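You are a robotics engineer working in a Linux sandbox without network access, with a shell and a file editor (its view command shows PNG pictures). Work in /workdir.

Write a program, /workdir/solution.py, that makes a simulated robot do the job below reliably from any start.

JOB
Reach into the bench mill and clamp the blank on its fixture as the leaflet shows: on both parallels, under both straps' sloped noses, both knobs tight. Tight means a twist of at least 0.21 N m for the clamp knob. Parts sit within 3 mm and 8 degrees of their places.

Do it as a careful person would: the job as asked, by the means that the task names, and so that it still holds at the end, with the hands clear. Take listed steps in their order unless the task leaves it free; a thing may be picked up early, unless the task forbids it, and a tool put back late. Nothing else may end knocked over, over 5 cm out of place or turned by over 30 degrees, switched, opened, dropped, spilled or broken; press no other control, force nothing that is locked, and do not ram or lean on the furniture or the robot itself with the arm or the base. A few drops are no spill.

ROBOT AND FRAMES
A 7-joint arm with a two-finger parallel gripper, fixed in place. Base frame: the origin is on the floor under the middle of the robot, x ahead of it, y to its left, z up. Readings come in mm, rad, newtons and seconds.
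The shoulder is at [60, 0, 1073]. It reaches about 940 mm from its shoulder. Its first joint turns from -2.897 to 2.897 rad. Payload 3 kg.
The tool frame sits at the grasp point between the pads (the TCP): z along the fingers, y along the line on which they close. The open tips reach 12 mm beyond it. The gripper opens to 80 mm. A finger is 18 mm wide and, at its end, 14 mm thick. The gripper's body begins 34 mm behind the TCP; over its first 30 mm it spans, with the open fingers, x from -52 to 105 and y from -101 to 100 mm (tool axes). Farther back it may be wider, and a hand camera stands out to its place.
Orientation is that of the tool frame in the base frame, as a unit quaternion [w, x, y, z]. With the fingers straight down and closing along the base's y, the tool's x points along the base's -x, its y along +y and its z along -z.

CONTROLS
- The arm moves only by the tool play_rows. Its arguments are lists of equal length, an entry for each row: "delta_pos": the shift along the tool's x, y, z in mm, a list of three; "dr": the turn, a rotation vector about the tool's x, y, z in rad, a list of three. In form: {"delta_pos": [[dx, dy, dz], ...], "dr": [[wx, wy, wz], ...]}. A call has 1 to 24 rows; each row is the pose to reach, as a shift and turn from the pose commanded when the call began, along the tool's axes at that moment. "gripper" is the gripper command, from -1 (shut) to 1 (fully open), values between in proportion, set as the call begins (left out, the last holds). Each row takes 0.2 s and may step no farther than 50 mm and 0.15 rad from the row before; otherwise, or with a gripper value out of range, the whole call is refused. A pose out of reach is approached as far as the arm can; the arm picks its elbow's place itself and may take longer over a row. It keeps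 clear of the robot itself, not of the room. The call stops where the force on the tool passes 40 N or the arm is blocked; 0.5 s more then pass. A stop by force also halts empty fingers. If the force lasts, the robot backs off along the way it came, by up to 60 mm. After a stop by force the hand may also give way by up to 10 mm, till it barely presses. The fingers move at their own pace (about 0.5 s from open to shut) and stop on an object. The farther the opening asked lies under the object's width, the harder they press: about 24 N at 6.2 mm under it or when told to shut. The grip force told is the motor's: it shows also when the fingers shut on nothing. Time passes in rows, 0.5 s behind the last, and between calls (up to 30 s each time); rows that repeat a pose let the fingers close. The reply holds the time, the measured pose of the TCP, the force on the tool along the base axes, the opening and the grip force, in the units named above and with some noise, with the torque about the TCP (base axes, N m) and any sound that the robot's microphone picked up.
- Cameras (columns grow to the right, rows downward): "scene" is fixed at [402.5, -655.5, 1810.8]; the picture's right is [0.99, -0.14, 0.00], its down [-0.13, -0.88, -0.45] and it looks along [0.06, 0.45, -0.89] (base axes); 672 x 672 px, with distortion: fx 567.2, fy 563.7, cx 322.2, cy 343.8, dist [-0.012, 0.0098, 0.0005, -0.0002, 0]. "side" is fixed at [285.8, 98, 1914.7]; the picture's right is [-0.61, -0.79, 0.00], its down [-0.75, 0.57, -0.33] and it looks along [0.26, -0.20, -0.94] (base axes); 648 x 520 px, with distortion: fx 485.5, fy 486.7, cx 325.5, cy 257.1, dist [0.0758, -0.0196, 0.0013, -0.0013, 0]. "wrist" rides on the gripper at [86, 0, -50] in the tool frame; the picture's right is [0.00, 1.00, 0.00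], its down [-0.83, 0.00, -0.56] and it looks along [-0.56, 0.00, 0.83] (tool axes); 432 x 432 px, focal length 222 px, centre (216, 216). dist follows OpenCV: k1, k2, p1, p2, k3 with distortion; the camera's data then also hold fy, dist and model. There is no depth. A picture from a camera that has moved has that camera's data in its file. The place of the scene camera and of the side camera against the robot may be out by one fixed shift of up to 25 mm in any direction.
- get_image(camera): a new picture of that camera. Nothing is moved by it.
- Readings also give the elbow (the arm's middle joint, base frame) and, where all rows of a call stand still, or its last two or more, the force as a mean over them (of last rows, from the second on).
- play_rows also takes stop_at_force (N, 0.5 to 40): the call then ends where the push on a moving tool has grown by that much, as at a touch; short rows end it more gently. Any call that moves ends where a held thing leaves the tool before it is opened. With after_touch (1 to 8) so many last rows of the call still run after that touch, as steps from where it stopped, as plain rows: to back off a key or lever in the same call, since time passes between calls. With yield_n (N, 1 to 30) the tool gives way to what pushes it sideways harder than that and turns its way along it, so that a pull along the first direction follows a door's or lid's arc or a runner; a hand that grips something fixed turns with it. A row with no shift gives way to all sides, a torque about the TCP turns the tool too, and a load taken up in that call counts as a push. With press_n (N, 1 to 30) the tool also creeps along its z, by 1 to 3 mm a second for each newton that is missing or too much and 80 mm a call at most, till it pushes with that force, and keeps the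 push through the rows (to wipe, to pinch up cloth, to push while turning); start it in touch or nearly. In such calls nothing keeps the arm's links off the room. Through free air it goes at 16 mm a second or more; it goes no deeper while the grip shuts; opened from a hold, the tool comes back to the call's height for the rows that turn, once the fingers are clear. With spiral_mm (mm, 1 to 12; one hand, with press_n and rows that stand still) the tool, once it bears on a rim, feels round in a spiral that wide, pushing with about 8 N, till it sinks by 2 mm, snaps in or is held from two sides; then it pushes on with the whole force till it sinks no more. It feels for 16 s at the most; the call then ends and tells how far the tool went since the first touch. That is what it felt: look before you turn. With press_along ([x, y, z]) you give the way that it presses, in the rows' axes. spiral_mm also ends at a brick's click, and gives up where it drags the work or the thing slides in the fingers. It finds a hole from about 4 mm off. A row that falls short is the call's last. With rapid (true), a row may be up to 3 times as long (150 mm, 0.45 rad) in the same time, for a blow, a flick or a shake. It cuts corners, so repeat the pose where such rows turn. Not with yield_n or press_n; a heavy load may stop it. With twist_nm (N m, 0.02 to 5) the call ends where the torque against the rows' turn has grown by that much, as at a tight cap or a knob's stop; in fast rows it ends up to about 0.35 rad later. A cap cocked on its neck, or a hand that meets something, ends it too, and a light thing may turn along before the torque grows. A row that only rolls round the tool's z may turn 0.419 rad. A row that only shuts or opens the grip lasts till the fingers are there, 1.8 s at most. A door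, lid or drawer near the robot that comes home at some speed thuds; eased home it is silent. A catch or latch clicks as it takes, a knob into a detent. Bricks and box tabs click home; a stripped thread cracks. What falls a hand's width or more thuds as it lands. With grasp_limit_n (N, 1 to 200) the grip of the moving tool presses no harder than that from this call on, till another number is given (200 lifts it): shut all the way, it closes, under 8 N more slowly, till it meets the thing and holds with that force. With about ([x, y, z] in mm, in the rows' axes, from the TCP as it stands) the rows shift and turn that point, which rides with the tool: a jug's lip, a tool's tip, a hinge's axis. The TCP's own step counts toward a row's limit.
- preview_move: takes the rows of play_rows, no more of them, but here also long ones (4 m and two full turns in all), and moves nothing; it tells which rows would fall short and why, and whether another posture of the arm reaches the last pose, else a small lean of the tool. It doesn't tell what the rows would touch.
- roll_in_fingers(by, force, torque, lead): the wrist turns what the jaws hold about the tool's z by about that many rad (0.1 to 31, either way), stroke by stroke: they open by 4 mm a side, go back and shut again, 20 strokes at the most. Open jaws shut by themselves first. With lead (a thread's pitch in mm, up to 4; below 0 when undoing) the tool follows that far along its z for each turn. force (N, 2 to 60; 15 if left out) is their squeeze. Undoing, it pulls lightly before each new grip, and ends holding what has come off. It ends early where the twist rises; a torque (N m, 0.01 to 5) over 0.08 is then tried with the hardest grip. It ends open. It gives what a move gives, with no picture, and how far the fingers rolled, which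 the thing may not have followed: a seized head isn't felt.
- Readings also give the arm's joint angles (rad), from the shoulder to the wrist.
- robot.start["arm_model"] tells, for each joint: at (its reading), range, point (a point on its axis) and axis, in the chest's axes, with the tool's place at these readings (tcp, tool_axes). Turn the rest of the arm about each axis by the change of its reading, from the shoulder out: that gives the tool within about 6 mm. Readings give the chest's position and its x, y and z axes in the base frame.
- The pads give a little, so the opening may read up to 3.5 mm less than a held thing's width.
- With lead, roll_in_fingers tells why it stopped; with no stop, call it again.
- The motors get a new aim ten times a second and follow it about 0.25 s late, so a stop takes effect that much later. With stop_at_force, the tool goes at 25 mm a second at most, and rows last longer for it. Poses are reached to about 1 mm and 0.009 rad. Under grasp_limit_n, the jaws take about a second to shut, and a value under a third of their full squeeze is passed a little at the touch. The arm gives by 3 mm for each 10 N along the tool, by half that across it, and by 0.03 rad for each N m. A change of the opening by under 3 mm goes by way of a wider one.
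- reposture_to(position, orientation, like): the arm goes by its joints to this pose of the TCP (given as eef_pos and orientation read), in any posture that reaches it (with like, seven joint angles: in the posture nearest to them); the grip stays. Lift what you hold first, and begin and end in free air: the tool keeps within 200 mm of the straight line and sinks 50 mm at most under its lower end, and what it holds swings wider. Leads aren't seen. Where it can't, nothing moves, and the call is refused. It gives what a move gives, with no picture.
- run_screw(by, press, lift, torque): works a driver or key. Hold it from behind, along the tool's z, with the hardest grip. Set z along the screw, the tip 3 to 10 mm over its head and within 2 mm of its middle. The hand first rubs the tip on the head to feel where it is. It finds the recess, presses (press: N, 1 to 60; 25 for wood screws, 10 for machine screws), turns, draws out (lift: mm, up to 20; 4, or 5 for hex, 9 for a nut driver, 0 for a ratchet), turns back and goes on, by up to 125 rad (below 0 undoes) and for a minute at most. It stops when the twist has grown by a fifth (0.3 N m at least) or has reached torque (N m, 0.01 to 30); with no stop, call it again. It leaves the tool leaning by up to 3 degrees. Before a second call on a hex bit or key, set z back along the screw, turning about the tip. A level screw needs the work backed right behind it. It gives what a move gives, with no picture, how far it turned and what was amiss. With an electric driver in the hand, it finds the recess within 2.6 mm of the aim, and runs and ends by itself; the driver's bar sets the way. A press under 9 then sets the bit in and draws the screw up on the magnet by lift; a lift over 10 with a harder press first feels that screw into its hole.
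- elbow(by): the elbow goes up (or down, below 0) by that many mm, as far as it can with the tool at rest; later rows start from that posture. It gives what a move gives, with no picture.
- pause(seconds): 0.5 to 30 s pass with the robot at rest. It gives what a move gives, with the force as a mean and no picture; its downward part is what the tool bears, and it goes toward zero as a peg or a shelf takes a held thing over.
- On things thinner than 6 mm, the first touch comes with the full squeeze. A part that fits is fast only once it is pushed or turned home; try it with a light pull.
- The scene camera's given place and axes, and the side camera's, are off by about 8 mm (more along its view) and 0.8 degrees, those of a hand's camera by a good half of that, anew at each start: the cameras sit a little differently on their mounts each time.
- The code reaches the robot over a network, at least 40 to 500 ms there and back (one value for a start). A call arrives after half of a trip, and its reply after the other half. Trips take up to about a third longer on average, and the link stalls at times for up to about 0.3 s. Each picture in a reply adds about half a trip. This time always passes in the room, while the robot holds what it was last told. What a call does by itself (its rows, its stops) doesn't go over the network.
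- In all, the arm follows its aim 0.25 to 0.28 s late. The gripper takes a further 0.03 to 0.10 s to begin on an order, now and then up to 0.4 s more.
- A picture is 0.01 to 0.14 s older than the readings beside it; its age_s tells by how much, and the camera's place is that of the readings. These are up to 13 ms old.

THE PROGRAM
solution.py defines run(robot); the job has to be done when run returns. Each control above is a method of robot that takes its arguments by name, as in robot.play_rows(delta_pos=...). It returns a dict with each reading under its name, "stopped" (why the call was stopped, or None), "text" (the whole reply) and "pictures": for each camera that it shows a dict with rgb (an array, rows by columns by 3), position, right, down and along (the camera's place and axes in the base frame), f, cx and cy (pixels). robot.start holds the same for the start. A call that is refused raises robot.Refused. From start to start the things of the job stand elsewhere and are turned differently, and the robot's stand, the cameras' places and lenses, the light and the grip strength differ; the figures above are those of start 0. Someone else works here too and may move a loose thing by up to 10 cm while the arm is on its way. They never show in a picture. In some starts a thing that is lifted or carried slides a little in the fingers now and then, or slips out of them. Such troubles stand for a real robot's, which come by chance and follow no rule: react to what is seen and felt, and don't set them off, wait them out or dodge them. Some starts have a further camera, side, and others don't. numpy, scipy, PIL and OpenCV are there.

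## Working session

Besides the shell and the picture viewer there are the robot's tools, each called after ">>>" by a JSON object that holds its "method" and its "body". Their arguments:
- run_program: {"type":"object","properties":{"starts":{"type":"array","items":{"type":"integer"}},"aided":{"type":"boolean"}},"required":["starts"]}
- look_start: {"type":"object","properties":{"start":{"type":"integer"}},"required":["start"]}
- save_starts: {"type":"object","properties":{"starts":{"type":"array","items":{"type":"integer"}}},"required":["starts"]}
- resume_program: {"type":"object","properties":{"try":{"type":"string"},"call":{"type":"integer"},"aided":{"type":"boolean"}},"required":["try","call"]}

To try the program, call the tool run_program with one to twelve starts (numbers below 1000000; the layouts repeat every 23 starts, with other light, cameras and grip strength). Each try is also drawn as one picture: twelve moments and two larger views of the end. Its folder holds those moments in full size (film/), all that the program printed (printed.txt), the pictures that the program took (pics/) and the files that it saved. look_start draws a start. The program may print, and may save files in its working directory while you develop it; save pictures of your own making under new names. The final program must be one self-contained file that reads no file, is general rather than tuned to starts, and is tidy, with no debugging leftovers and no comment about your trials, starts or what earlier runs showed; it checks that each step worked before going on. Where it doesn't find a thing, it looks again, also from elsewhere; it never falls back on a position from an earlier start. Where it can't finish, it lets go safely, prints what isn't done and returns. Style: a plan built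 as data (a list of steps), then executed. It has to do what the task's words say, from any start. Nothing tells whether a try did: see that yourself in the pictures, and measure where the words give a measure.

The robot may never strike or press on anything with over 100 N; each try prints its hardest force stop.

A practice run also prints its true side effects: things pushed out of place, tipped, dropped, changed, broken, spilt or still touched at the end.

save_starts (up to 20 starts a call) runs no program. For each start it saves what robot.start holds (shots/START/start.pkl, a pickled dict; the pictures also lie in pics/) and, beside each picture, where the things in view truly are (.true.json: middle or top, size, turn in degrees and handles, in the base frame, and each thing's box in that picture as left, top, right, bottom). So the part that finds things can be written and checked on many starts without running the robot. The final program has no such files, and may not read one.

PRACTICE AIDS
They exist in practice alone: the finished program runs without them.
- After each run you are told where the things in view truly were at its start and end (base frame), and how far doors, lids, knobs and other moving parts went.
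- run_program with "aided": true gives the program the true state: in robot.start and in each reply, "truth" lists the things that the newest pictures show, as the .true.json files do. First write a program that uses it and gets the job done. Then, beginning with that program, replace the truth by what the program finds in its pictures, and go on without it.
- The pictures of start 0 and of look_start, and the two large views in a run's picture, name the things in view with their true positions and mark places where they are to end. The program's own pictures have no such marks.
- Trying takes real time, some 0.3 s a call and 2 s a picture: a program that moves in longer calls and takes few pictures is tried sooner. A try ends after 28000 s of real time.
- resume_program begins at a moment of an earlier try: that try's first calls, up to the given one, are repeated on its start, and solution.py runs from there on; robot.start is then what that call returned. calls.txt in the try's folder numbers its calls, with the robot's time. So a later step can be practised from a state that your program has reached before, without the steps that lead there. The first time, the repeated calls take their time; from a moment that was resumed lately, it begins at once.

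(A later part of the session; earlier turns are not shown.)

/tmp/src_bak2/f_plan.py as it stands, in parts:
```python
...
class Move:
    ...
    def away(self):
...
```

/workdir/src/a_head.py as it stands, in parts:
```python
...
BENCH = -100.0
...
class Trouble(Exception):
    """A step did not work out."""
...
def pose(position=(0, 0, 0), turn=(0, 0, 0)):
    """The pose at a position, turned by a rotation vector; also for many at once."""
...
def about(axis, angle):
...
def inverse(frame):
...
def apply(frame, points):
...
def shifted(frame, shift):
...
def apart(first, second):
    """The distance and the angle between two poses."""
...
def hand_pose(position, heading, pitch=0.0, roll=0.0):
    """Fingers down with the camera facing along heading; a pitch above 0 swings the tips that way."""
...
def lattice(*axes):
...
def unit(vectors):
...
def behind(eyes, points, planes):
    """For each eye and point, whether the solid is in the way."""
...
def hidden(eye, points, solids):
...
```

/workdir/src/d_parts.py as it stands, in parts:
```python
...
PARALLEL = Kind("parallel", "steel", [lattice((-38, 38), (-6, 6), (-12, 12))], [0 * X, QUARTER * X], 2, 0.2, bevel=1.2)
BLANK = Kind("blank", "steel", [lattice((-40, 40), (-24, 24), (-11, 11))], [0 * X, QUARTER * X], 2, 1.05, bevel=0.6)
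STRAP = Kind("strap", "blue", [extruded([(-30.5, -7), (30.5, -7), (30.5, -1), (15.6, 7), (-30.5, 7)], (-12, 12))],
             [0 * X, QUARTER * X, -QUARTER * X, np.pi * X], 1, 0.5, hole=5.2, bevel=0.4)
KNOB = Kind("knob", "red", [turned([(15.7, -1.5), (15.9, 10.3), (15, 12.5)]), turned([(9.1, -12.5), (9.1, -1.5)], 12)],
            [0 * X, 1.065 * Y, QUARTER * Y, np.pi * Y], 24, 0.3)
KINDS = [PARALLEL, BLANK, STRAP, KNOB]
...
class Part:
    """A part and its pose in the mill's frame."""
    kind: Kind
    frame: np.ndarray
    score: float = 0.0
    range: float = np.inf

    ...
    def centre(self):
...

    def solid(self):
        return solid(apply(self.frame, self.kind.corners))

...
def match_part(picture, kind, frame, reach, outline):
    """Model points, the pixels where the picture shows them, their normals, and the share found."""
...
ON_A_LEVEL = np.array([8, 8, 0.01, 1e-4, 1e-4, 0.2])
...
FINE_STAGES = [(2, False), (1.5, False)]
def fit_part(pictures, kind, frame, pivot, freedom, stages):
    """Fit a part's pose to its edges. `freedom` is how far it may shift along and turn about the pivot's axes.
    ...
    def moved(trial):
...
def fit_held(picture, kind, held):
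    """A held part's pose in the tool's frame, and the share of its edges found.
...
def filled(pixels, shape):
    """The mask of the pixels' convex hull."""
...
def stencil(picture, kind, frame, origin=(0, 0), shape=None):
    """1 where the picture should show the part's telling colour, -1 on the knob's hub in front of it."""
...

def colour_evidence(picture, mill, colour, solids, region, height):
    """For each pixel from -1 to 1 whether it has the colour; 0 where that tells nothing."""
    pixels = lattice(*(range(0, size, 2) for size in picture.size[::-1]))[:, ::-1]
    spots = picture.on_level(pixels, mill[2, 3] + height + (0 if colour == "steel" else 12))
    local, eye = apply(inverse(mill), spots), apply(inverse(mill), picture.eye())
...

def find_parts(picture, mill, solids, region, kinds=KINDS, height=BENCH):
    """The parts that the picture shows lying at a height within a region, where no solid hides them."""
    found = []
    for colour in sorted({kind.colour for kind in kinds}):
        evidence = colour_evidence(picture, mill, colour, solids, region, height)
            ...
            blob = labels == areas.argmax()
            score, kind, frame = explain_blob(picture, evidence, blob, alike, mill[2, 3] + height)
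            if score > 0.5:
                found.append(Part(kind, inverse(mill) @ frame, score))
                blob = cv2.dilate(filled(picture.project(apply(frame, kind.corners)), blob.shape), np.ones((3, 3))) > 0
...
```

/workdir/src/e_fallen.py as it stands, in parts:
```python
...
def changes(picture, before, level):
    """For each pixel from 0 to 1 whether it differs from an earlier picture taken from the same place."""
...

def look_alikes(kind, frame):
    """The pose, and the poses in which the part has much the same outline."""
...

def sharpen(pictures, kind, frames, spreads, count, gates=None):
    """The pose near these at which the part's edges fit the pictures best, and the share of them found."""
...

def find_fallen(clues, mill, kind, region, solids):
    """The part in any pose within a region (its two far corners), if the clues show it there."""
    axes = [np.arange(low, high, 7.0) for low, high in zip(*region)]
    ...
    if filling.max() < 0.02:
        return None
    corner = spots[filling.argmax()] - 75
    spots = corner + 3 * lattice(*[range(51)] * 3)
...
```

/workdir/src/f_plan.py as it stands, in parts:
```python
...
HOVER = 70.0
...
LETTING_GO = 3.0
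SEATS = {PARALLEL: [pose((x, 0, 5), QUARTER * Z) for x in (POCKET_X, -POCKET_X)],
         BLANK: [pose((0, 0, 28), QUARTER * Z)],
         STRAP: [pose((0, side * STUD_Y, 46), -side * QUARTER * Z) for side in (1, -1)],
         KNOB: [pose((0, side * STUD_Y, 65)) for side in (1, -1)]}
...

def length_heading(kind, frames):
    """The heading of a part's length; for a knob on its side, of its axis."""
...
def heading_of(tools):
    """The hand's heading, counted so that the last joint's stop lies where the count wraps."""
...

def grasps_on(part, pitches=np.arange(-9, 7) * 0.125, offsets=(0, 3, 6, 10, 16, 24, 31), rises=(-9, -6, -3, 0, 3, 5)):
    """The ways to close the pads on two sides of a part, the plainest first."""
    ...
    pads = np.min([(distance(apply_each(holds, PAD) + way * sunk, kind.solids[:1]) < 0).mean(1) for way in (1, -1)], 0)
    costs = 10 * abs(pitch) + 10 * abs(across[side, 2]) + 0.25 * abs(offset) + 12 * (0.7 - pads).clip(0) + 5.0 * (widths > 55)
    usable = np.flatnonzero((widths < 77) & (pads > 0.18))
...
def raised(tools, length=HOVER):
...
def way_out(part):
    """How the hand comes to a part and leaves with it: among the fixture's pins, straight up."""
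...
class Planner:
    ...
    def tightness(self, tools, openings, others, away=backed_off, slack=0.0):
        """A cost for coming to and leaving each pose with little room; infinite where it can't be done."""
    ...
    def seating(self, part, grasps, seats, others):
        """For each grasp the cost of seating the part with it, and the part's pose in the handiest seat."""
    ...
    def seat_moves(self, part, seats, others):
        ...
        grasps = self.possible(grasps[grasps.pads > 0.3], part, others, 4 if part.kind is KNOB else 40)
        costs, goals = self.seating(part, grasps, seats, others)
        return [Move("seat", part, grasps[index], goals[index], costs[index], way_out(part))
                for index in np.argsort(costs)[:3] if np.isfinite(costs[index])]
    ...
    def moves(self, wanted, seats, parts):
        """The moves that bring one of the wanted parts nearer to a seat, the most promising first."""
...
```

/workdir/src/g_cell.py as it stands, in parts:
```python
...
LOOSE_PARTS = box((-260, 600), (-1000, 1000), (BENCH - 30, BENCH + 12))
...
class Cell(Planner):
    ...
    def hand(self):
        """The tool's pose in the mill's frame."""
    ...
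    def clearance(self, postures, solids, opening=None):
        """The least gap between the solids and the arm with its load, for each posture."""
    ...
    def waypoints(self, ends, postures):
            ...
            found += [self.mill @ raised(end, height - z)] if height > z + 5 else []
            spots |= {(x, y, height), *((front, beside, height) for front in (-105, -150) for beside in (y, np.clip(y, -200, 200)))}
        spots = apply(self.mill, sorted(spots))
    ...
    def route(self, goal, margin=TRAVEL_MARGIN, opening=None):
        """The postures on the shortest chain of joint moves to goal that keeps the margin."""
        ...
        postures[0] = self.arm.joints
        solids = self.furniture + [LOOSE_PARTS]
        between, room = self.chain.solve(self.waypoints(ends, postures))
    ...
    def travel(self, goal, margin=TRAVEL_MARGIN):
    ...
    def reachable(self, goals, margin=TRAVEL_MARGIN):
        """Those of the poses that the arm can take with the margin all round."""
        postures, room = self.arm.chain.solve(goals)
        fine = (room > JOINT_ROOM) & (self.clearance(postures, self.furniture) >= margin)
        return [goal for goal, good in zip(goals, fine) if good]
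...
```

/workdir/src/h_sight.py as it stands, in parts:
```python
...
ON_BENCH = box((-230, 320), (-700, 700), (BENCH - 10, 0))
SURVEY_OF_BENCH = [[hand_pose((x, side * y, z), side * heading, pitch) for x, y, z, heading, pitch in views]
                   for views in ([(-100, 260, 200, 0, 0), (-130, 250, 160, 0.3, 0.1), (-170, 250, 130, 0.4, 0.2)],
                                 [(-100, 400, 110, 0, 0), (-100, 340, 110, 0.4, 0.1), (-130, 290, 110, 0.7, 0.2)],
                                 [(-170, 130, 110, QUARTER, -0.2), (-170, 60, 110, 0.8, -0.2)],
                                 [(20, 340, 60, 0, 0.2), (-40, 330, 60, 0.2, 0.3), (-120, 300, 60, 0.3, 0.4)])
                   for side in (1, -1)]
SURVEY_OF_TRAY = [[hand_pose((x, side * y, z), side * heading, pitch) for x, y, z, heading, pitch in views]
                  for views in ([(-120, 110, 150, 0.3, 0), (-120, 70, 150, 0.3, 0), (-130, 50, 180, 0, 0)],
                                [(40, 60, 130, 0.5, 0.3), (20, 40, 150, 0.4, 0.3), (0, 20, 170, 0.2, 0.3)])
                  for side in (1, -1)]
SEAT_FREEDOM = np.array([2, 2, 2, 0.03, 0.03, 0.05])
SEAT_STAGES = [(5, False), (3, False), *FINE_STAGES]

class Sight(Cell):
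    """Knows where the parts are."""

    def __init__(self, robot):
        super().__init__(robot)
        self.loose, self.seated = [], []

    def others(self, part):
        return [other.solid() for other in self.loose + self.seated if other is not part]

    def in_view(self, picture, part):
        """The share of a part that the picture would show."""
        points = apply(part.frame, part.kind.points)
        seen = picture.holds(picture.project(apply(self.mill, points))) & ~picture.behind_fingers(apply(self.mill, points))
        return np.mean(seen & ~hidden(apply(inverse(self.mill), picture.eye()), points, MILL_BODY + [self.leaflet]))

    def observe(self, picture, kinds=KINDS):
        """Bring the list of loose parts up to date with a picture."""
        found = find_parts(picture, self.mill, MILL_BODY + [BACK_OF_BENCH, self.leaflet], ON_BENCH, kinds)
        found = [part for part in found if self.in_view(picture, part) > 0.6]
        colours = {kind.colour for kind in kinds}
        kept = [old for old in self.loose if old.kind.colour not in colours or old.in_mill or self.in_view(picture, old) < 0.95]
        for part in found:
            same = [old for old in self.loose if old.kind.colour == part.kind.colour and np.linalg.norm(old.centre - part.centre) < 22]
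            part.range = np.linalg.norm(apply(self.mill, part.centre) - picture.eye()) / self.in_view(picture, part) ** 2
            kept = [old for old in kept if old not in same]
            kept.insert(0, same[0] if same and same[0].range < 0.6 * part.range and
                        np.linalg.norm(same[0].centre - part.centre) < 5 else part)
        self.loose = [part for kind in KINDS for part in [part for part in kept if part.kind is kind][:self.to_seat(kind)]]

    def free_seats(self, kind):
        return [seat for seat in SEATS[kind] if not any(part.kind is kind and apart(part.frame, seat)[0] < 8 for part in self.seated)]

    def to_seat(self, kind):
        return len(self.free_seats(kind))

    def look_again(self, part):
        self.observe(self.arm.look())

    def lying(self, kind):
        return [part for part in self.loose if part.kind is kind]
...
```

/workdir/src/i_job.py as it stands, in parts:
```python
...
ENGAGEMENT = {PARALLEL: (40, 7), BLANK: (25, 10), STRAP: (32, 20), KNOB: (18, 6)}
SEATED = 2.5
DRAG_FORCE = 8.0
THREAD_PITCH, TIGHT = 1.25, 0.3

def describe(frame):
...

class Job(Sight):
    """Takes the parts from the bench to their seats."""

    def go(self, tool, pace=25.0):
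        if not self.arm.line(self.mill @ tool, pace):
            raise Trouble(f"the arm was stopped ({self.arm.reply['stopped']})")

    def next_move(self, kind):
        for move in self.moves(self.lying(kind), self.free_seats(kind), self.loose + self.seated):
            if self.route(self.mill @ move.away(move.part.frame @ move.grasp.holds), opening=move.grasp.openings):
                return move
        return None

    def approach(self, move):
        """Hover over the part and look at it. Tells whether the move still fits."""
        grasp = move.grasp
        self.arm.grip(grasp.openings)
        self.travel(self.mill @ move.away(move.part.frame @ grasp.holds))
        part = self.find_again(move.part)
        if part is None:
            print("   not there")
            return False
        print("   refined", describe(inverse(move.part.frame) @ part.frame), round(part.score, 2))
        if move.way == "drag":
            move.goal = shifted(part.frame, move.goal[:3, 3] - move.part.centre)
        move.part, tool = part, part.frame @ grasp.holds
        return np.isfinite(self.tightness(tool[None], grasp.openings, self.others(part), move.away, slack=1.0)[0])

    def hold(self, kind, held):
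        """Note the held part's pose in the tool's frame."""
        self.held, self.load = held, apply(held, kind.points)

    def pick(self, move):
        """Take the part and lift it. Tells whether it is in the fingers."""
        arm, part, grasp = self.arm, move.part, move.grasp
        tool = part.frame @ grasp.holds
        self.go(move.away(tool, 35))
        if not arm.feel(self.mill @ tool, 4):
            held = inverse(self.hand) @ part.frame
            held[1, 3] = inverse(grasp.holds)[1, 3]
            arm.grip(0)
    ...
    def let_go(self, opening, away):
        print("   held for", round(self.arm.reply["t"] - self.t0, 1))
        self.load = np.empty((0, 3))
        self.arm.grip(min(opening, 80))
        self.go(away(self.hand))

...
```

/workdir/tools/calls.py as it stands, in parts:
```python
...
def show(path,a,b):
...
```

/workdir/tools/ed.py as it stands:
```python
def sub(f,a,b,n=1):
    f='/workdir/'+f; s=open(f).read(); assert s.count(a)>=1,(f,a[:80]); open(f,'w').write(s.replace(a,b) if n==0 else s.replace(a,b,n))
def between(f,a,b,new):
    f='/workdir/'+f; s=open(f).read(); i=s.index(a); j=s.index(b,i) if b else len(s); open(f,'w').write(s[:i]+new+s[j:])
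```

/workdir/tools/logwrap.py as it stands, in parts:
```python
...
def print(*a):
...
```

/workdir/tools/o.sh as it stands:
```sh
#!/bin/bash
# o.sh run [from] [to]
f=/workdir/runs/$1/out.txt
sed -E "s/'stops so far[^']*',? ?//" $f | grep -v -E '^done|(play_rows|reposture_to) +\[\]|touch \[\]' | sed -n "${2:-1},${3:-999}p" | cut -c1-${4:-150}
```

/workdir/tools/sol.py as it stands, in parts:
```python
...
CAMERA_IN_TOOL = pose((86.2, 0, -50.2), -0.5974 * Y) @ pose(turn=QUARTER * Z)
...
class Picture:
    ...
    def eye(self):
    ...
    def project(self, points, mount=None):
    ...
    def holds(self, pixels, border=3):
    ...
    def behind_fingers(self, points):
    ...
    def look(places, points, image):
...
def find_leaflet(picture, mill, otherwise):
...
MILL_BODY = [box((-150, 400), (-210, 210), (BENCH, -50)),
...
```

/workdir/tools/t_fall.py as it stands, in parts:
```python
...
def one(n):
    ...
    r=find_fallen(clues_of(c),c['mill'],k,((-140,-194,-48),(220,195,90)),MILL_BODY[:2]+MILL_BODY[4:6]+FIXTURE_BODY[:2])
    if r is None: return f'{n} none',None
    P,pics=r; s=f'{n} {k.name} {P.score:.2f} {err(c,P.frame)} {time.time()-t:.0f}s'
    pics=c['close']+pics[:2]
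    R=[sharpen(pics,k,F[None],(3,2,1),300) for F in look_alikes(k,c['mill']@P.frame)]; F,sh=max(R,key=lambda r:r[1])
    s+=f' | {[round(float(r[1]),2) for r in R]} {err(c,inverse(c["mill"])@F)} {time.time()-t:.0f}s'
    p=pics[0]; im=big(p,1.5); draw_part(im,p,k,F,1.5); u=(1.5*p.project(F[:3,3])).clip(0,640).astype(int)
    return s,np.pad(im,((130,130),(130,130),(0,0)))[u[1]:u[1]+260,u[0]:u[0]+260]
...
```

```bash
cd /workdir; PYTHONPATH=$PYTHONPATH:tools python3 - <<'E'
from ed import *
f='src/f_plan.py'
sub(f,"rises=(-9, -6, -3, 0, 3, 5)","rises=(-9, -6, -4, -2, 0, 2, 5)")
sub(f,"12 * (0.7 - pads).clip(0)","22 * (0.8 - pads).clip(0)")
sub(f,'''def length_heading(kind, frames):''','''def on_stud(part, seat):
    """Whether a part is a knob that sits on this seat's stud, tight or not."""
    offset = part.centre - seat[:3, 3]
    return part.kind is KNOB and part.upright and np.hypot(*offset[:2]) < 4 and -3 < offset[2] < 12


def length_heading(kind, frames):''')
sub(f,'''        costs, goals = self.seating(part, grasps, seats, others)
''','''        costs, goals = self.seating(part, grasps, [seat for seat in seats if on_stud(part, seat)] or seats, others)
''')
f='src/g_cell.py'
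sub(f,'''        self.load = np.empty((0, 3))

''','''        self.loose, self.seated, self.first_views = [], [], []
        self.load = np.empty((0, 3))

    def others(self, part=None):
        return [other.solid() for other in self.loose + self.seated if other is not part]

''')
sub(f,"np.clip(y, -200, 200)","np.clip(y, -130, 130)")
sub(f,"solids = self.furniture + [LOOSE_PARTS]","solids = self.furniture + self.others() + [LOOSE_PARTS]")
sub(f,"self.clearance(postures, self.furniture) >= margin","self.clearance(postures, self.furniture + self.others()) >= margin")
f='src/d_parts.py'
sub(f,'''    """A part and its pose in the mill's frame."""
    kind: Kind
    frame: np.ndarray
    score: float = 0.0''','''    """A part, its pose in the mill's frame, the share of its edges found, and from how far it was seen."""
    kind: Kind
    frame: np.ndarray
    share: float = 0.0''')
sub(f,"found.append(Part(kind, inverse(mill) @ frame, score))","found.append(Part(kind, inverse(mill) @ frame, match_part(picture, kind, frame, 1.5, False)[3]))")
sub(f,'''    def solid(self):
''','''    def near(self, other):
        return self.kind.colour == other.kind.colour and np.linalg.norm(self.centre - other.centre) < 22

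    def twin_nearest(self, frame):
        return min((self.frame @ twin for twin in self.kind.twins), key=lambda twin: apart(twin, frame)[1])

    def solid(self):
''')
f='src/e_fallen.py'
between(f,'def look_alikes','def sharpen','')
sub(f,'''def find_fallen(''','''def pin_down(pictures, mill, part):
    """The part as near pictures show it: in about its known pose, or turned over with much the same outline."""
    kind, results = part.kind, []
    flips = {STRAP: pose(turn=np.pi * np.eye(3)), KNOB: [pose(11 * Z, np.pi * X)]}.get(kind, [])
    for flip in (np.eye(4), *flips):
        frame, share = sharpen(pictures, kind, (mill @ part.frame @ flip)[None], (3, 2, 1), 300)
        masks = [stencil(picture, kind, frame) for picture in pictures]
        fill = np.mean([((2 * picture.likeness[kind.colour] - 1) * mask).sum() / max(abs(mask).sum(), 1)
                        for picture, mask in zip(pictures, masks)])
        results.append((share + fill, frame, share))
    _, frame, share = max(results, key=lambda result: result[0])
    if kind.colour == "steel" and frame[2, 2] < 0:
        frame = frame @ about(X, np.pi)
    return Part(kind, inverse(mill) @ frame, share)


def find_fallen(''')
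f='src/h_sight.py'
between(f,'SEAT_FREEDOM =','class Sight','''INSIDE_MILL = (-140, -194, -48), (220, 195, 90)
ABOVE_BENCH = (-220, -600, BENCH + 3), (260, 600, BENCH + 55)
SEAT_FREEDOM = np.array([2, 2, 2, 0.03, 0.03, 0.05])
EDGE_STAGES = [(5, False), (3, False), *FINE_STAGES]


def lies_in(part, seat):
    gap, angle = apart(part.twin_nearest(seat), seat)
    return gap < 2.8 and (np.arccos(min(part.frame[2, 2], 1)) < 0.1 if part.kind is KNOB else angle < 0.07)


''')
between(f,'class Sight',None,'''class Sight(Cell):
    """Knows where the parts are."""

    def free_seats(self, kind):
        return [seat for seat in SEATS[kind] if not any(part.kind is kind and apart(part.frame, seat)[0] < 8 for part in self.seated)]

    def lying(self, kind):
        return [part for part in self.loose if part.kind is kind]

    def missing(self, kind):
        return len(self.free_seats(kind)) > len(self.lying(kind))

    def in_view(self, picture, part):
        """The share of a part that the picture would show."""
        points = apply(part.frame, part.kind.points)
        seen = picture.holds(picture.project(apply(self.mill, points))) & ~picture.behind_fingers(apply(self.mill, points))
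        return np.mean(seen & ~hidden(apply(inverse(self.mill), picture.eye()), points, MILL_BODY + [self.leaflet]))

    def observe(self, picture):
        """Bring the list of parts on the bench up to date with a picture."""
        found = find_parts(picture, self.mill, MILL_BODY + [BACK_OF_BENCH, self.leaflet], ON_BENCH)
        found = [part for part in found if self.in_view(picture, part) > 0.6]
        for old in self.loose:
            if not old.in_mill and self.in_view(picture, old) > 0.6:
                start = self.mill @ old.frame
                frame, share = fit_part([picture], old.kind, start, pose(start[:3, 3]), ON_A_LEVEL, EDGE_STAGES)
                if share > max([0.5] + [part.share + 0.15 for part in found if part.near(old)]):
                    found = [part for part in found if not part.near(old)] + [Part(old.kind, inverse(self.mill) @ frame, share)]
        kept = [old for old in self.loose if old.in_mill or self.in_view(picture, old) < 0.95]
        for part in found:
            part.range = np.linalg.norm(apply(self.mill, part.centre) - picture.eye()) / self.in_view(picture, part) ** 2
            better = [old for old in self.loose if part.near(old) and old.range < 0.6 * part.range
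                      and np.linalg.norm(old.centre - part.centre) < 5]
            kept = (better or [part])[:1] + [old for old in kept if not part.near(old)]
        kept.sort(key=lambda part: not part.in_mill)
        self.loose = [part for kind in KINDS for part in [part for part in kept if part.kind is kind][:len(self.free_seats(kind))]]

    def look_from(self, views):
        """A picture from the first of these views that the arm can get to."""
        for goal in self.reachable(self.mill @ views)[:6]:
            if self.route(goal):
                self.travel(goal)
                return self.arm.look()
        return None

    def close_look(self, part, taken):
        """A near picture of a part, from a side that the pictures taken show least."""
        heading, pitch, back, aside = lattice(np.arange(12) * np.pi / 6, (-0.6, -0.3, 0, 0.3), (70, 100, 140), (0, 50, -50)).T
        tools = hand_pose(part.centre, heading, pitch) @ pose(np.c_[0 * back, aside, -back])
        eyes = (tools @ CAMERA_IN_TOOL)[:, :3, 3]
        sights = unit(eyes - part.centre)
        costs = 0.003 * back + 0.001 * abs(aside) + 0.08 * abs(heading_of(tools) - heading_of(self.hand))
        costs += np.max([0 * back, *(sights @ unit(apply(inverse(self.mill), other.eye()) - part.centre) for other in taken)], 0).clip(0.4)
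        corners = part.centre + 0.7 * (apply(part.frame, part.kind.points[::8]) - part.centre)
        costs += 2 * np.any([behind(eyes, corners, planes) for planes in self.furniture + self.others(part)], 0).mean(1)
        return self.look_from(tools[np.argsort(costs)[:200]])

    def survey(self):
        """Picture the empty mill; find the leaflet's stand, and the parts in front of the mill and on both sides."""
        self.first_views += filter(None, map(self.look_from, SURVEY_OF_TRAY))
        self.observe(self.first_views[0])
        for views in SURVEY_OF_BENCH[1::-1]:
            picture = self.look_from(views)
            if picture is not None and views is SURVEY_OF_BENCH[0]:
                self.leaflet = find_leaflet(picture, self.mill, self.leaflet)
            if picture is not None:
                self.observe(picture)

    def locate(self, kind, clues, region, solids):
        """Find a part that lies any way at all from clues: pictures, each with its evidence of such a part."""
        for picture, evidence in clues:
            for part in self.loose + self.seated:
                if part.kind.colour == kind.colour or kind.colour == "steel":
                    outline = filled(picture.project(apply(self.mill @ part.frame, 1.15 * part.kind.corners)), evidence.shape)
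                    evidence[(cv2.dilate(outline, np.ones((9, 9))) > 0) & (evidence > 0)] = 0
        part, pictures = find_fallen(clues, self.mill, kind, region, solids)
        if part is None:
            return
        print("   rough", describe(part.frame), round(part.share, 2))
        self.loose.append(part)
        near = []
        for _ in range(2):
            near += filter(None, [self.close_look(part, near)])
        self.loose.remove(part)
        part = pin_down(near + pictures[:2], self.mill, part)
        print("   located", describe(part.frame), round(part.share, 2))
        if part.share > 0.33:
            seats = [seat for seat in self.free_seats(kind) if kind is not KNOB and lies_in(part, seat)]
            (self.seated if seats else self.loose).append(part)

    def search_mill(self, kind):
        """Take the first pictures of the mill again, and look for a part where they have changed."""
        clues = []
        for before in self.first_views:
            picture = self.look_from((inverse(self.mill) @ before.tool)[None])
            if picture is not None:
                evidence = changes(picture, before, self.mill[2, 3] - 20) if kind.colour == "steel" else picture.likeness[kind.colour]
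                clues.append((picture, 2 * evidence - 1))
        self.locate(kind, clues, INSIDE_MILL, MILL_BODY[:2] + MILL_BODY[4:6] + FIXTURE_BODY[:2])

    def search_bench(self, kind):
        """Look at the bench from one place after another, the nearest first."""
        clues, solids = [], MILL_BODY + [BACK_OF_BENCH, self.leaflet]
        for views in sorted(SURVEY_OF_BENCH, key=lambda views: apart(views[0], self.hand)[0]):
            picture = self.look_from(views)
            if picture is not None:
                self.observe(picture)
                if not self.missing(kind):
                    return
                clues.append((picture, colour_evidence(picture, self.mill, kind.colour, solids, ON_BENCH, BENCH)))
        self.locate(kind, clues, ABOVE_BENCH, solids + [BENCH_TOP])

    def search(self, kind):
        """Look for the missing parts of a kind, first where the hand is."""
        x, y, _ = self.hand[:3, 3]
        self.arm.grip(80)
        for place in (self.search_mill, self.search_bench)[::1 if self.touched_mill and x > -160 and abs(y) < 215 else -1]:
            if self.missing(kind):
                place(kind)

    def look_again(self, part):
        """See what has become of a part that may have moved."""
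        if part.in_mill:
            self.loose.remove(part)
        else:
            self.observe(self.arm.look())

    def find_again(self, part):
        """The part as a new picture shows it, in the turn nearest to the known one; None if it has gone."""
        if part.in_mill:
            return part
        self.observe(self.arm.look())
        for again in self.lying(part.kind):
            frame = again.twin_nearest(part.frame)
            gap, angle = apart(frame, part.frame)
            if gap < 12 and angle < 0.25:
                again.frame = frame
                return again
        return None

    def is_seated(self, part):
        """Whether pictures from two sides show a part in its seat."""
        pictures = [self.arm.look()]
        pictures += filter(None, [self.close_look(part, pictures)])
        seat = self.mill @ part.frame
        frame, share = fit_part(pictures, part.kind, seat, seat, SEAT_FREEDOM, EDGE_STAGES)
        print("   seen", describe(inverse(seat) @ frame), round(share, 2))
        return share > 0.4 and lies_in(Part(part.kind, inverse(self.mill) @ frame), part.frame)


''')
sub(f,"self.touched_mill and x > -160","x > -160")
sub('src/e_fallen.py',"        return None\n    corner","        return None, []\n    corner")
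sub('src/e_fallen.py','''"""The part in any pose within a region (its two far corners), if the clues show it there."""''','''"""The part in any pose within a region (its two far corners), and the pictures that show it best."""''')
f='src/d_parts.py'
sub(f,"def find_parts(picture, mill, solids, region, kinds=KINDS, height=BENCH):","def find_parts(picture, mill, solids, region):")
sub(f,"lying at a height within a region","lying on the bench within a region")
sub(f,"for colour in sorted({kind.colour for kind in kinds}):","for colour in picture.likeness:")
sub(f,"colour_evidence(picture, mill, colour, solids, region, height)\n","colour_evidence(picture, mill, colour, solids, region)\n")
sub(f,"alike, mill[2, 3] + height)","alike, mill[2, 3] + BENCH)")
sub(f,"def colour_evidence(picture, mill, colour, solids, region, height):","def colour_evidence(picture, mill, colour, solids, region):")
sub(f,"mill[2, 3] + height + (0 if","mill[2, 3] + BENCH + (0 if")
sub('src/h_sight.py',"solids, ON_BENCH, BENCH)","solids, ON_BENCH)")

f='src/i_job.py'
between(f,'class Job',None,'''class Job(Sight):
    """Takes the parts from the bench to their seats."""

    def __init__(self, robot):
        super().__init__(robot)
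        self.held, self.tried = np.eye(4), []

    def go(self, tool, pace=25.0):
        if not self.arm.line(self.mill @ tool, pace):
            raise Trouble(f"the arm was stopped ({self.arm.reply['stopped']})")

    def next_move(self, kind):
        """The best move that the arm can get to and that has not come to nothing twice."""
        for move in self.moves(self.lying(kind), self.free_seats(kind), self.loose + self.seated):
            repeats = sum(np.all(np.less(apart(move.tool, tool), (4, 0.1))) for tool in self.tried)
            if repeats < 2 and self.route(self.mill @ move.away(move.tool), opening=move.grasp.openings):
                self.tried.append(move.tool)
                return move
        raise Trouble(f"no {kind.name} can be reached" if self.lying(kind) else f"a {kind.name} is not to be found")

    def approach(self, move):
        """Hover over the part and look at it. Tells whether the move still fits."""
        self.arm.grip(move.grasp.openings)
        self.travel(self.mill @ move.away(move.tool))
        part = self.find_again(move.part)
        if part is None:
            print("   not there")
            return False
        print("   refined", describe(inverse(move.part.frame) @ part.frame), round(part.share, 2))
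        if move.way == "drag":
            move.goal = shifted(part.frame, move.goal[:3, 3] - move.part.centre)
        move.part = part
        return np.isfinite(self.tightness(move.tool[None], move.grasp.openings, self.others(part), move.away, move.slack + 1)[0])

    def hold(self, kind, held):
        """Note the held part's pose in the tool's frame."""
        self.held, self.load = held, apply(held, kind.points)

    def take(self, move):
        """Close the fingers on the part. Tells whether they hold it."""
        arm, part, grasp = self.arm, move.part, move.grasp
        self.go(move.away(move.tool, 35))
        if not arm.feel(self.mill @ move.tool, 4):
            held = inverse(self.hand) @ part.frame
            held[1, 3] = inverse(grasp.holds)[1, 3]
            arm.grip(0)
            print("   gripped", arm.opening, arm.reply["grasp_force"])
            if abs(arm.opening - grasp.widths + 1) < 3.5:
                self.loose.remove(part)
                self.hold(part.kind, held)
                arm.held_width, self.t0 = arm.opening, arm.reply["t"]
                return True
            arm.grip(grasp.openings)
        self.go(move.away(move.tool))
        self.look_again(part)
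        return False

    def bring(self, kind, goal, height):
        """Carry the held part to a height above its goal, and see there how it sits in the fingers."""
        self.travel(self.mill @ raised(goal @ inverse(self.held), height))
        held, share = fit_held(self.arm.look(), kind, self.held)
        print("   brought", self.arm.opening, describe(inverse(self.held) @ held), round(share, 2))
        self.hold(kind, held)

    def height_over(self, goal):
        return (self.hand @ self.held - goal)[2, 3]

    def lower(self, goal, approach, engagement, beyond):
        """Lower the held part toward its goal, up to a touch."""
        arm, tool = self.arm, goal @ inverse(self.held)
        self.go(raised(tool, approach), 15)
        if not arm.feel(self.mill @ raised(tool, engagement + 3), 5):
            arm.feel(self.mill @ raised(tool, -beyond), 1.5)
        print("   lowered", describe(inverse(goal) @ self.hand @ self.held), arm.reply["wrist_force"])

    def let_go(self, opening):
        self.load = np.empty((0, 3))
        self.arm.grip(min(opening, 80))

    def put_down(self, move, goal):
        part = Part(move.part.kind, goal)
        self.bring(part.kind, goal, 45)
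        self.lower(goal, 18, 0, 16)
        self.let_go(move.grasp.openings)
        self.loose.append(part)
        self.go(way_out(part)(self.hand))
        self.look_again(part)

    def carry(self, move):
        if self.take(move):
            self.go(move.away(self.hand), 12)
            self.put_down(move, move.goal)

    def drag(self, move):
        arm, part, tool = self.arm, move.part, move.tool
        self.go(move.away(tool, 20))
        self.go(raised(tool, 6))
        if arm.feel(self.mill @ raised(tool, -5), 1.5, 2):
            print("   touched", describe(inverse(tool) @ self.hand))
            shift = self.mill[:3, :3] @ (move.goal[:3, 3] - part.centre)
            count = int(np.linalg.norm(shift) / 6) + 2
            start = self.hand
            for rows in np.array_split(np.arange(count), count // 20 + 1):
                path = [shifted(arm.aim, shift * step / count) for step in np.r_[0, 0, rows - rows[0] + 1, len(rows)]]
                if arm.press(path, DRAG_FORCE)["stopped"]:
                    break
                print("   dragged", (self.hand - start)[:3, 3].round(1), arm.reply["wrist_force"])
            part.frame, part.range = shifted(part.frame, (self.hand - start)[:3, 3] * (1, 1, 0)), np.inf
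        self.go(raised(self.hand, 8))
        self.go(move.away(self.hand, HOVER - 8))
        self.look_again(part)

    def insert(self, kind, seat):
        """Lower the held part into its seat, feeling for the way in."""
        approach, engagement = ENGAGEMENT[kind]
        for _ in range(3):
            self.bring(kind, seat, approach + 8)
            self.lower(seat, approach, engagement, 4)
            if kind is not KNOB and self.height_over(seat) > SEATED:
                self.arm.press([self.arm.aim] * 3, 10, spiral_mm=3)
                print("   spiral", describe(inverse(seat) @ self.hand @ self.held), self.arm.reply["wrist_force"])
            if self.height_over(seat) < (engagement + 5 if kind is KNOB else SEATED):
                return
            self.go(raised(self.hand, approach + 8 - self.height_over(seat)), 12)
        raise Trouble(f"the {kind.name} does not go in")

    def tighten(self):
        """Run the knob in the fingers down its stud. Tells whether it came tight."""
        arm = self.arm
        arm.held_width, self.load = 0.0, np.empty((0, 3))
        for _ in range(5):
            reply = arm.note(arm.robot.roll_in_fingers(by=31, force=20, torque=TIGHT, lead=THREAD_PITCH))
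            arm.aim = arm.tool
            print("   rolled", describe(self.hand), arm.opening, reply["wrist_force"], reply["ft_torque"])
            if reply["stopped"]:
                return "rose to the torque" in reply["stopped"]
        return False

    def seat(self, move):
        part = Part(move.part.kind, move.goal)
        if not self.take(move):
            return
        if not on_stud(move.part, move.goal):
            self.go(move.away(self.hand), 12)
            self.insert(part.kind, move.goal)
        fast = part.kind is not KNOB or self.tighten()
        self.let_go(max(move.grasp.widths + 2 * LETTING_GO, self.arm.opening))
        self.go(raised(self.hand))
        self.seated.append(part)
        if not (self.is_seated(part) and fast):
            print("   NOT SEATED")
            self.seated.remove(part)

    def attempt(self, move):
        """Make a move; where it is stopped with the part in the fingers, put that back."""
        try:
            if self.approach(move):
                getattr(self, move.way)(move)
        except Trouble as trouble:
            print(f"a move with a {move.part.kind.name} was given up: {trouble}")
            if len(self.load):
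                self.put_down(move, move.part.frame)

    def install(self, kind):
        """Put the parts of a kind in their seats."""
        for _ in range(MOVES_PER_SEAT * len(SEATS[kind])):
            if self.missing(kind):
                self.search(kind)
            if not self.free_seats(kind):
                return
            move = self.next_move(kind)
            print(move.way, kind.name, move.part.centre.round(), move.goal[:3, 3].round(), round(move.cost), "w", move.grasp.widths, "t", self.arm.reply["t"])
            try:
                self.attempt(move)
            except Lost:
                print("   LOST", kind.name, "after", round(self.arm.reply["t"] - self.t0, 1), "at", self.hand[:3, 3].round())
                print(f"a {kind.name} slipped out of the fingers")
                self.let_go(move.grasp.openings)
                self.arm.line(self.mill @ raised(self.hand, np.clip(20 - self.hand[2, 3], 0, 20)))
                self.observe(self.arm.look())
        if self.free_seats(kind):
            raise Trouble(f"a {kind.name} could not be seated")

    def withdraw(self):
        """Set down what the fingers may still hold, and take the hand away from the fixture."""
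        arm = self.arm
        if len(self.load):
            arm.held_width = 0.0
            arm.feel(shifted(arm.aim, (BENCH - self.hand[2, 3]) * Z), 5)
            self.let_go(arm.opening + 2 * LETTING_GO)
            arm.line(raised(arm.aim, 50))
        if self.first_views:
            self.travel(self.first_views[0].tool)


PLAN = [("the fixture found", Job.find_fixture),
        ("the parts looked for", Job.survey),
        ("both parallels in their pockets", Job.install, PARALLEL),
        ("the blank on the parallels", Job.install, BLANK),
        ("both straps on their studs, noses on the blank", Job.install, STRAP),
        ("both knobs tight", Job.install, KNOB),
        ("the hand clear", Job.withdraw)]


def run(robot):
    job = Job(robot)
    for index, (name, action, *arguments) in enumerate(PLAN):
        try:
            action(job, *arguments)
        except (Trouble, robot.Refused) as trouble:
            with contextlib.suppress(Trouble, robot.Refused):
                job.withdraw()
            print(f"stopped: {trouble}; not done: {'; '.join(step[0] for step in PLAN[index:-1])}")
            return
        print(f"done: {name}")
''')
sub(f,"SEATED = 2.5\n","SEATED = 2.5\nMOVES_PER_SEAT = 12\n")
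sub('tools/logwrap.py',"p.score","p.share")
sub('tools/t_fall.py',"    if r is None:","    if r[0] is None:")
sub('tools/t_fall.py',"{P.score:.2f}","{P.share:.2f}")
between('tools/t_fall.py',"    R=[sharpen","    p=pics[0]","""    P=pin_down(pics,c['mill'],P); F=c['mill']@P.frame
    s+=f' | {P.share:.2f} {err(c,P.frame)} {time.time()-t:.0f}s'
    pickle.dump((KINDS.index(k),P.frame),open(f'/tmp/found{n}.pkl','wb'))
""")
E
python3 tools/build.py tools/logwrap.py; cd tools; export OMP_NUM_THREADS=1 OPENBLAS_NUM_THREADS=1; timeout 550 python3 t_fall.py "range(14)" | sed 's/np.float64//g'; cat t_drop.py
```

```text
0 parallel 0.60 (([-0.2, -0.1, -1.2]), 0, 0.0, -1) 4s | 0.62 (([-0.3, -0.1, -0.2]), 1, 0.0, 0) 4s
1 parallel 0.71 (([ 0.3,  0.4, -0.9]), 1, 0.0, 0) 4s | 0.65 (([-0. ,  0.3, -0.8]), 1, 0.0, 0) 5s
2 blank 0.77 (([ 0.9, -0.2, -1.3]), 44, 44.0, 1) 5s | 0.78 (([ 0.7, -0.4, -0.6]), 44, 44.0, 1) 5s
3 strap 0.73 (([ 0.3,  0.3, -0.1]), 30, 30.0, -1) 4s | 0.75 (([ 0. , -0. ,  0.3]), 30, 30.0, -1) 6s
4 knob 0.61 (([0.3, 0.2, 0.1]), 2, 0.0, 3) 3s | 0.73 (([0.1, 0.1, 0.4]), 1, 0.0, 2) 4s
5 parallel 0.52 (([ 0.5,  0.2, -0.5]), 3, 0.0, -1) 4s | 0.50 (([0.4, 0.3, 0.1]), 3, 0.0, 0) 4s
6 blank 0.89 (([-0. ,  0.3,  0.1]), 67, 67.0, 0) 4s | 0.81 (([0.1, 0.2, 0.2]), 67, 67.0, 0) 5s
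7 parallel 0.47 (([-1.5, -0.1,  1.1]), 75, 90.0, 1) 4s | 0.45 (([-0.9,  0.2, -0.2]), 87, 90.0, -1) 4s
8 strap 0.54 (([-0.7,  0.6, -1.5]), 171, 8.0, 0) 4s | 0.60 (([-0.9,  0.4, -0.8]), 8, 8.0, 0) 5s
9 knob 0.68 (([ 1. , -0.3, -0.8]), 62, 61.0, 34) 3s | 0.61 (([0.9, 0.1, 0.1]), 61, 61.0, 34) 3s
10 parallel 0.53 (([ 1. , -0.2,  0. ]), 1, 0.0, 0) 4s | 0.53 (([ 0.5, -0.2,  0.3]), 0, 0.0, 0) 4s
11 strap 0.73 (([-0.4,  0.3,  0.4]), 1, 0.0, -1) 4s | 0.76 (([-0.5,  0.3,  0.3]), 1, 0.0, 0) 5s
12 knob 0.58 (([-1.1, -0.3, -9.9]), 4, 180.0, -41) 3s | 0.56 (([ 0. , -0.2,  1.5]), 178, 180.0, -39) 4s
13 parallel 0.66 (([ 0.2,  0. , -0.9]), 1, 0.0, 0) 4s | 0.58 (([ 0.2, -0.2, -0.6]), 2, 0.0, 0) 4s
from db import *
import os
NAME={'short blank':BLANK,'short parallel':PARALLEL,'clamp strap':STRAP,'clamp knob':KNOB}
def build():
    cases=[]
    for s in (33,36,42,44,28):
        run=f'016_start{s}'; j=restore(run); L=j.log; I=[i for i,l in enumerate(L) if l[0]=='get_image']
        txt=open(f'/workdir/runs/{run}/out.txt').read().split('\n'); prev=I[:11]; known=[]
        for n,l in enumerate(txt):
            if 'VIEWS' not in l: continue
            a=int(l.split()[1]); V=[i for i in I if i>=a]; T=[]
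            for t in txt[n+1:n+4]:
                m=re.match(r'\s+TRUE (\w+ \w+) \[(.*?)\] (\S+) (\S+)',t)
                if not m: break
                T.append((m[1],np.array([float(v) for v in m[2].split()]),float(m[3])-np.degrees(turn_of(j.mill)[2]),float(m[4])))
            raw=lambda i:(L[i][2]['pictures']['wrist'],)+[(np.array(r['eef_pos']),r['width']) for _,_,r in L[:i] if 'eef_pos' in r][-1]
            if len(T)==1: cases.append(dict(run=run,mill=j.mill,mount=j.arm.mount,truth=T[0],ref=[raw(i) for i in prev],new=[raw(i) for i in V[:11]],close=[raw(i) for i in V[11:13]],known=list(known)))
            known+=T; prev=V[:11]
    for n,c in enumerate(cases): pickle.dump(c,open(f'/tmp/case{n}.pkl','wb')); print(n,c['run'],c['truth'])
def case(n):
    c=pickle.load(open(f'/tmp/case{n}.pkl','rb'))
    for k in('ref','new','close'): c[k]=[Picture(d,e,c['mount'],w) for d,e,w in c[k]]
    c['kind']=NAME[c['truth'][0]]; return c
if __name__=='__main__': build()
```

>>> {"method": "run_program", "body": {"starts": [54,57,62,46], "aided": true}}

```text
start 54: the program ran to its end; ended at 1564 s after 669 calls; force stops 0; side effects: none; picture: runs/017_start54/film.png
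truly, at the start (base frame, mm): short blank middle [769.0, 176.0, 751.0], turned 41.0 degrees; short parallel middle [531.0, 98.0, 752.0], turned -146.0 degrees; clamp strap middle [373.0, -220.0, 747.0], turned -161.0 degrees; short parallel middle [840.0, -26.0, 752.0], turned 141.0 degrees; clamp strap middle [319.0, -429.0, 747.0], turned 40.0 degrees; clamp knob middle [316.0, -272.0, 752.0], turned -139.0 degrees; clamp knob middle [310.0, -90.0, 752.0], turned 17.0 degrees
truly, at the end (base frame, mm): short blank middle [581.0, -85.0, 868.0], turned 45.0 degrees; short parallel middle [592.0, -97.0, 845.0], turned -135.0 degrees; clamp strap middle [536.0, -127.0, 886.0], turned -134.0 degrees; short parallel middle [568.0, -73.0, 845.0], turned 45.0 degrees; clamp strap middle [623.0, -42.0, 886.0], turned 44.0 degrees; clamp knob middle [624.0, -41.0, 905.0], turned 37.0 degrees; clamp knob middle [536.0, -129.0, 905.0], turned -150.0 degrees
done: the hand clear

start 57: the program ran to its end; ended at 869 s after 277 calls; force stops 0; side effects: none; picture: runs/017_start57/film.png
truly, at the start (base frame, mm): short blank middle [938.0, -43.0, 751.0], turned -81.0 degrees; short parallel middle [850.0, 4.0, 752.0], turned 6.0 degrees; clamp strap middle [358.0, -365.0, 747.0], turned -61.0 degrees; short parallel middle [877.0, -174.0, 752.0], turned -52.0 degrees; clamp strap middle [305.0, -557.0, 747.0], turned -171.0 degrees; clamp knob middle [423.0, -474.0, 752.0], turned -18.0 degrees; clamp knob middle [535.0, -558.0, 752.0], turned -142.0 degrees
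truly, at the end (base frame, mm): short blank middle [651.0, -297.0, 868.0], turned -135.0 degrees; short parallel middle [662.0, -309.0, 845.0], turned 45.0 degrees; clamp strap middle [607.0, -340.0, 886.0], turned -135.0 degrees; short parallel middle [638.0, -285.0, 845.0], turned -135.0 degrees; clamp strap middle [694.0, -255.0, 886.0], turned 45.0 degrees; clamp knob middle [694.0, -253.0, 905.0], turned 148.0 degrees; clamp knob middle [607.0, -341.0, 905.0], turned 17.0 degrees
done: the hand clear

start 62: the program ran to its end; ended at 976 s after 332 calls; force stops 1, the hardest at 40 N; side effects: none; picture: runs/017_start62/film.png
truly, at the start (base frame, mm): short blank middle [866.0, 278.0, 751.0], turned -107.0 degrees; short parallel middle [626.0, 128.0, 752.0], turned 47.0 degrees; clamp strap middle [350.0, -169.0, 747.0], turned 102.0 degrees; short parallel middle [784.0, 94.0, 752.0], turned 130.0 degrees; clamp strap middle [464.0, -276.0, 747.0], turned -37.0 degrees; clamp knob middle [419.0, -374.0, 752.0], turned -169.0 degrees; clamp knob middle [619.0, -397.0, 752.0], turned 173.0 degrees
truly, at the end (base frame, mm): short blank middle [650.0, -85.0, 868.0], turned -135.0 degrees; short parallel middle [639.0, -73.0, 845.0], turned 46.0 degrees; clamp strap middle [695.0, -41.0, 886.0], turned 45.0 degrees; clamp strap middle [606.0, -129.0, 886.0], turned -135.0 degrees; clamp knob middle [694.0, -41.0, 905.0], turned -12.0 degrees; clamp knob middle [607.0, -129.0, 905.0], turned 5.0 degrees
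done: the hand clear

start 46: the program ran to its end; ended at 821 s after 304 calls; force stops 0; side effects: none; picture: runs/017_start46/film.png
truly, at the start (base frame, mm): short blank middle [879.0, 141.0, 751.0], turned 82.0 degrees; short parallel middle [767.0, 29.0, 752.0], turned 105.0 degrees; clamp strap middle [473.0, -425.0, 747.0], turned -67.0 degrees; short parallel middle [852.0, -26.0, 752.0], turned -50.0 degrees; clamp strap middle [294.0, -351.0, 747.0], turned -55.0 degrees; clamp knob middle [533.0, -505.0, 752.0], turned -101.0 degrees; clamp knob middle [523.0, -603.0, 752.0], turned -39.0 degrees
truly, at the end (base frame, mm): short blank middle [650.0, -226.0, 868.0], turned 45.0 degrees; short parallel middle [663.0, -238.0, 845.0], turned 45.0 degrees; clamp strap middle [606.0, -269.0, 886.0], turned -134.0 degrees; short parallel middle [639.0, -214.0, 845.0], turned -134.0 degrees; clamp strap middle [694.0, -184.0, 886.0], turned 45.0 degrees; clamp knob middle [607.0, -270.0, 905.0], turned 67.0 degrees; clamp knob middle [694.0, -182.0, 905.0], turned 121.0 degrees
done: the hand clear
```

```bash
cd /workdir; tools/o.sh 017_start54 1 200 125 | grep -v -E "gripped|lowered|brought|rolled|roll_in" | head -90
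```

```text
fixture at [579.9 -85.  840.5], turned -45.1 degrees, from 7 views
drag parallel [-164.   95.  -88.] [-164.  275.  -88.] 68 w 0.0 t 51.5
   refined [-0.7 -0.2 -0. ] [ 0.   0.  -0.2] 0.73
   touched [-0.7 -0.5 -0.1] [ 0.3  0.2 -0. ]
   dragged [ 0.4 90.3 -0.1] [-3.0, -1.3, 7.9]
   dragged [  0.1 179.3   0. ] [-1.8, -2.1, 7.2]
carry parallel [-165.  244.  -88.] [-120.  360.  -88.] 18 w 12.0 t 80.9
   refined [-1.5 -1.3  0. ] [-0.  -0.  -0.8] 0.49
seat parallel [-119.  360.  -88.] [17.  0.  5.] 5 w 12.0 t 108.3
   refined [-0.3  0.7  0. ] [ 0.  -0.   0.9] 0.7
   seen [-0.2  0.2 -0.7] [-0.4 -0.9 -0.8] 0.37
   NOT SEATED
   rough [16.9 -0.8  5.2] [-5.8 -5.6 89.9] 0.49
   located [17.3 -0.8  4.6] [-4.8 -4.7 90. ] 0.5
seat parallel [17. -1.  5.] [17.  0.  5.] 11 w 12.0 t 189.1
   refined [0. 0. 0.] [ 0.  0. -0.] 0.5
   #122 play_rows  ['the tool went since the first touch: [1.3, 0.2, -0.4]']
   spiral [ 1.  -0.4 -0.6] [ 0.7 -0.2 -0.4] [-7.9, 0.9, 5.6]
   seen [ 0.3  0.1 -0.3] [-1.  -0.8  0.1] 0.52
drag parallel [140. 226. -88.] [ 85. 250. -88.] 144 w 0.0 t 234.7
   refined [-2.3  0.2 -0. ] [-0.  -0.  -0.1] 0.64
   touched [-1.5  5.1 -2.9] [-0.  -0.3 -0.1]
   dragged [-54.2  24.  -15.2] [1.5, -2.8, 6.2]
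drag parallel [127. 230. -94.] [ 93. 253. -94.] 143 w 0.0 t 287.4
   refined [ 0.3 -0.   0.3] [ 0.  -0.4  0. ] 0.76
   touched [ 0.4 -1.7 -0.8] [-0.6 -0.   0.3]
   dragged [-32.4  21.7  -0.4] [1.0, -2.2, 9.0]
drag parallel [ 95. 252. -94.] [ 55. 254. -94.] 132 w 0.0 t 308.9
   refined [ 0.6 -0.  -0.6] [-0.   0.9 -0. ] 0.59
   touched [-0.2  0.5  0.5] [-0.  -0.2 -0.1]
   dragged [-38.7   3.7  -0.2] [2.0, -0.8, 8.0]
drag parallel [ 55. 255. -94.] [ 15. 257. -94.] 143 w 0.0 t 339.8
   refined [-0.6  0.  -0.1] [0. 1. 0.] 0.63
   touched [-0.6  0.1  0.6] [-0.2  0.5  0.2]
   dragged [-38.3   2.9  -0.1] [1.9, -1.4, 7.9]
drag parallel [ 16. 258. -94.] [-24. 258. -94.] 124 w 0.0 t 355.6
   refined [-0.2 -0.  -0.8] [0.  0.9 0. ] 0.61
   touched [0.3 0.2 0.6] [ 0.1 -0.1 -0.2]
   dragged [-38.2   1.7  -0.4] [1.9, -1.1, 8.8]
drag parallel [-23. 258. -94.] [-43. 254. -94.] 118 w 0.0 t 371.9
   refined [-0.  -0.  -0.6] [-0.  -0.9  0. ] 0.61
   touched [-1.2 -0.8 -0.5] [ 0.1  0.  -0.1]
   dragged [-17.5  -2.8  -0.2] [2.2, -0.4, 8.3]
drag parallel [-42. 254. -94.] [-140.  236.  -94.] 65 w 0.0 t 387.1
   refined [-0.1 -0.   0.1] [-0.   0.9 -0. ] 0.54
   touched [-0.4  0.5  0.2] [-0.2 -0.1 -0.1]
   dragged [-96.8 -17.   -0.4] [2.9, -2.0, 8.8]
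carry parallel [-132.  236.  -94.] [-160.  360.  -87.] 53 w 76.0 t 405.3
   refined [-0.6  0.   0.6] [-0.   0.7  0. ] 0.7
seat parallel [-162.  359.  -87.] [-17.   0.   5.] 7 w 12.0 t 434.3
   refined [-1.2 -1.9 -0.6] [-11.2   0.    0.4] 0.4
   seen [-0.2  1.  -0.3] [ 1.3 -0.3  0.8] 0.61
seat blank [-55. 319. -89.] [ 0.  0. 28.] 2 w 48.0 t 474.9
   refined [-0.  -2.2 -0. ] [ 0.  -0.   0.5] 0.78
   seen [ 0.6 -0.4 -0.5] [ 0.6 -0.1  0.4] 0.8
   rough [  55.4 -419.8  -86. ] [ -8.   52.6 -21. ] 0.18
   located [  60.1 -423.8  -93.4] [ 69.3   8.1 135.6] 0.2
carry strap [ -51. -242.  -93.] [   0. -360.  -93.] 44 w 24.0 t 651.2
   refined [-0.2  0.1 -0. ] [-0.  -0.  -0.3] 0.81
   rough [  59.9 -424.7  -93.2] [136.8 -55.1 -72.4] 0.28
   located [  61.5 -427.5  -95. ] [134.1 -60.7 -69.8] 0.25
seat strap [  -0. -360.  -93.] [  0. -62.  46.] 12 w 24.0 t 779.6
   refined [ 0.1 -0.4  0. ] [ 0.   0.  -0.1] 0.87
   #431 play_rows  ['the tool went since the first touch: [0.5, 2.5, -0.1]']
   spiral [ 1.7  0.9 -0. ] [-0.2  0.2  0.6] [-2.1, -10.3, 7.2]
   seen [ 1.3  1.1 -0.2] [ 1.  -0.1  0.7] 0.9
seat strap [  58. -428.  -93.] [ 0. 62. 46.] 8 w 24.0 t 844.6
   refined [-0.3  0.5  0. ] [-0.  -0.   0.5] 0.77
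   LOST strap after 2.1 at [  57. -427.  -15.]
a strap slipped out of the fingers
   rough [ -58.2 -420.4  -81.4] [-95.2 -77.9  77. ] 0.16
   located [ -59.7 -418.1  -87. ] [ 62.  -72.6 -61.1] 0.36
carry strap [ -60. -418.  -87.] [ -40. -400.  -89.] 51 w 61.0 t 928.7
   not there
   rough [ -57.1 -418.9  -85.4] [112.4 -60.6 -76.2] 0.22
   located [ -58.7 -414.6  -89.6] [-56.4  68.  -54.8] 0.35
carry strap [ -59. -415.  -90.] [ -40. -400.  -87.] 106 w 14.0 t 997.5
   not there
carry strap [ -60. -417.  -88.] [ -40. -400.  -89.] 49 w 61.0 t 1005.8
   refined [ 0.  -0.   0.2] [ 0.  1. -0.] 0.76
   rough [ -40.6 -399.3  -93.7] [  3.3  -1.  -86.5] 0.46
   located [ -40.9 -399.4  -93.5] [  0.2  -0.3 -87.5] 0.78
seat strap [ -41. -399.  -94.] [ 0. 62. 46.] 8 w 24.0 t 1088.8
   refined [ 0.  -0.1  0.5] [-0.3  0.1  0.1] 0.87
   #579 play_rows stopped in row 3: it sank and bears again, or is held from two sides ['the tool went since the first touch:
   spiral [2.2 0.1 0. ] [-0.2 -0.3 -0.5] [0.6, 0.4, 0.5]
   seen [ 1.3  0.1 -0.4] [ 1.1  0.1 -0.8] 0.79
seat knob [ -54. -319.  -87.] [ 0. 62. 65.] 7 w 32.0 t 1139.5
   refined [0.3 0.5 0. ] [-0.   0.  -0.6] 0.72
   seen [-0.1  0.5  0.2] [ 0.  -0.9  0. ] 0.76
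```

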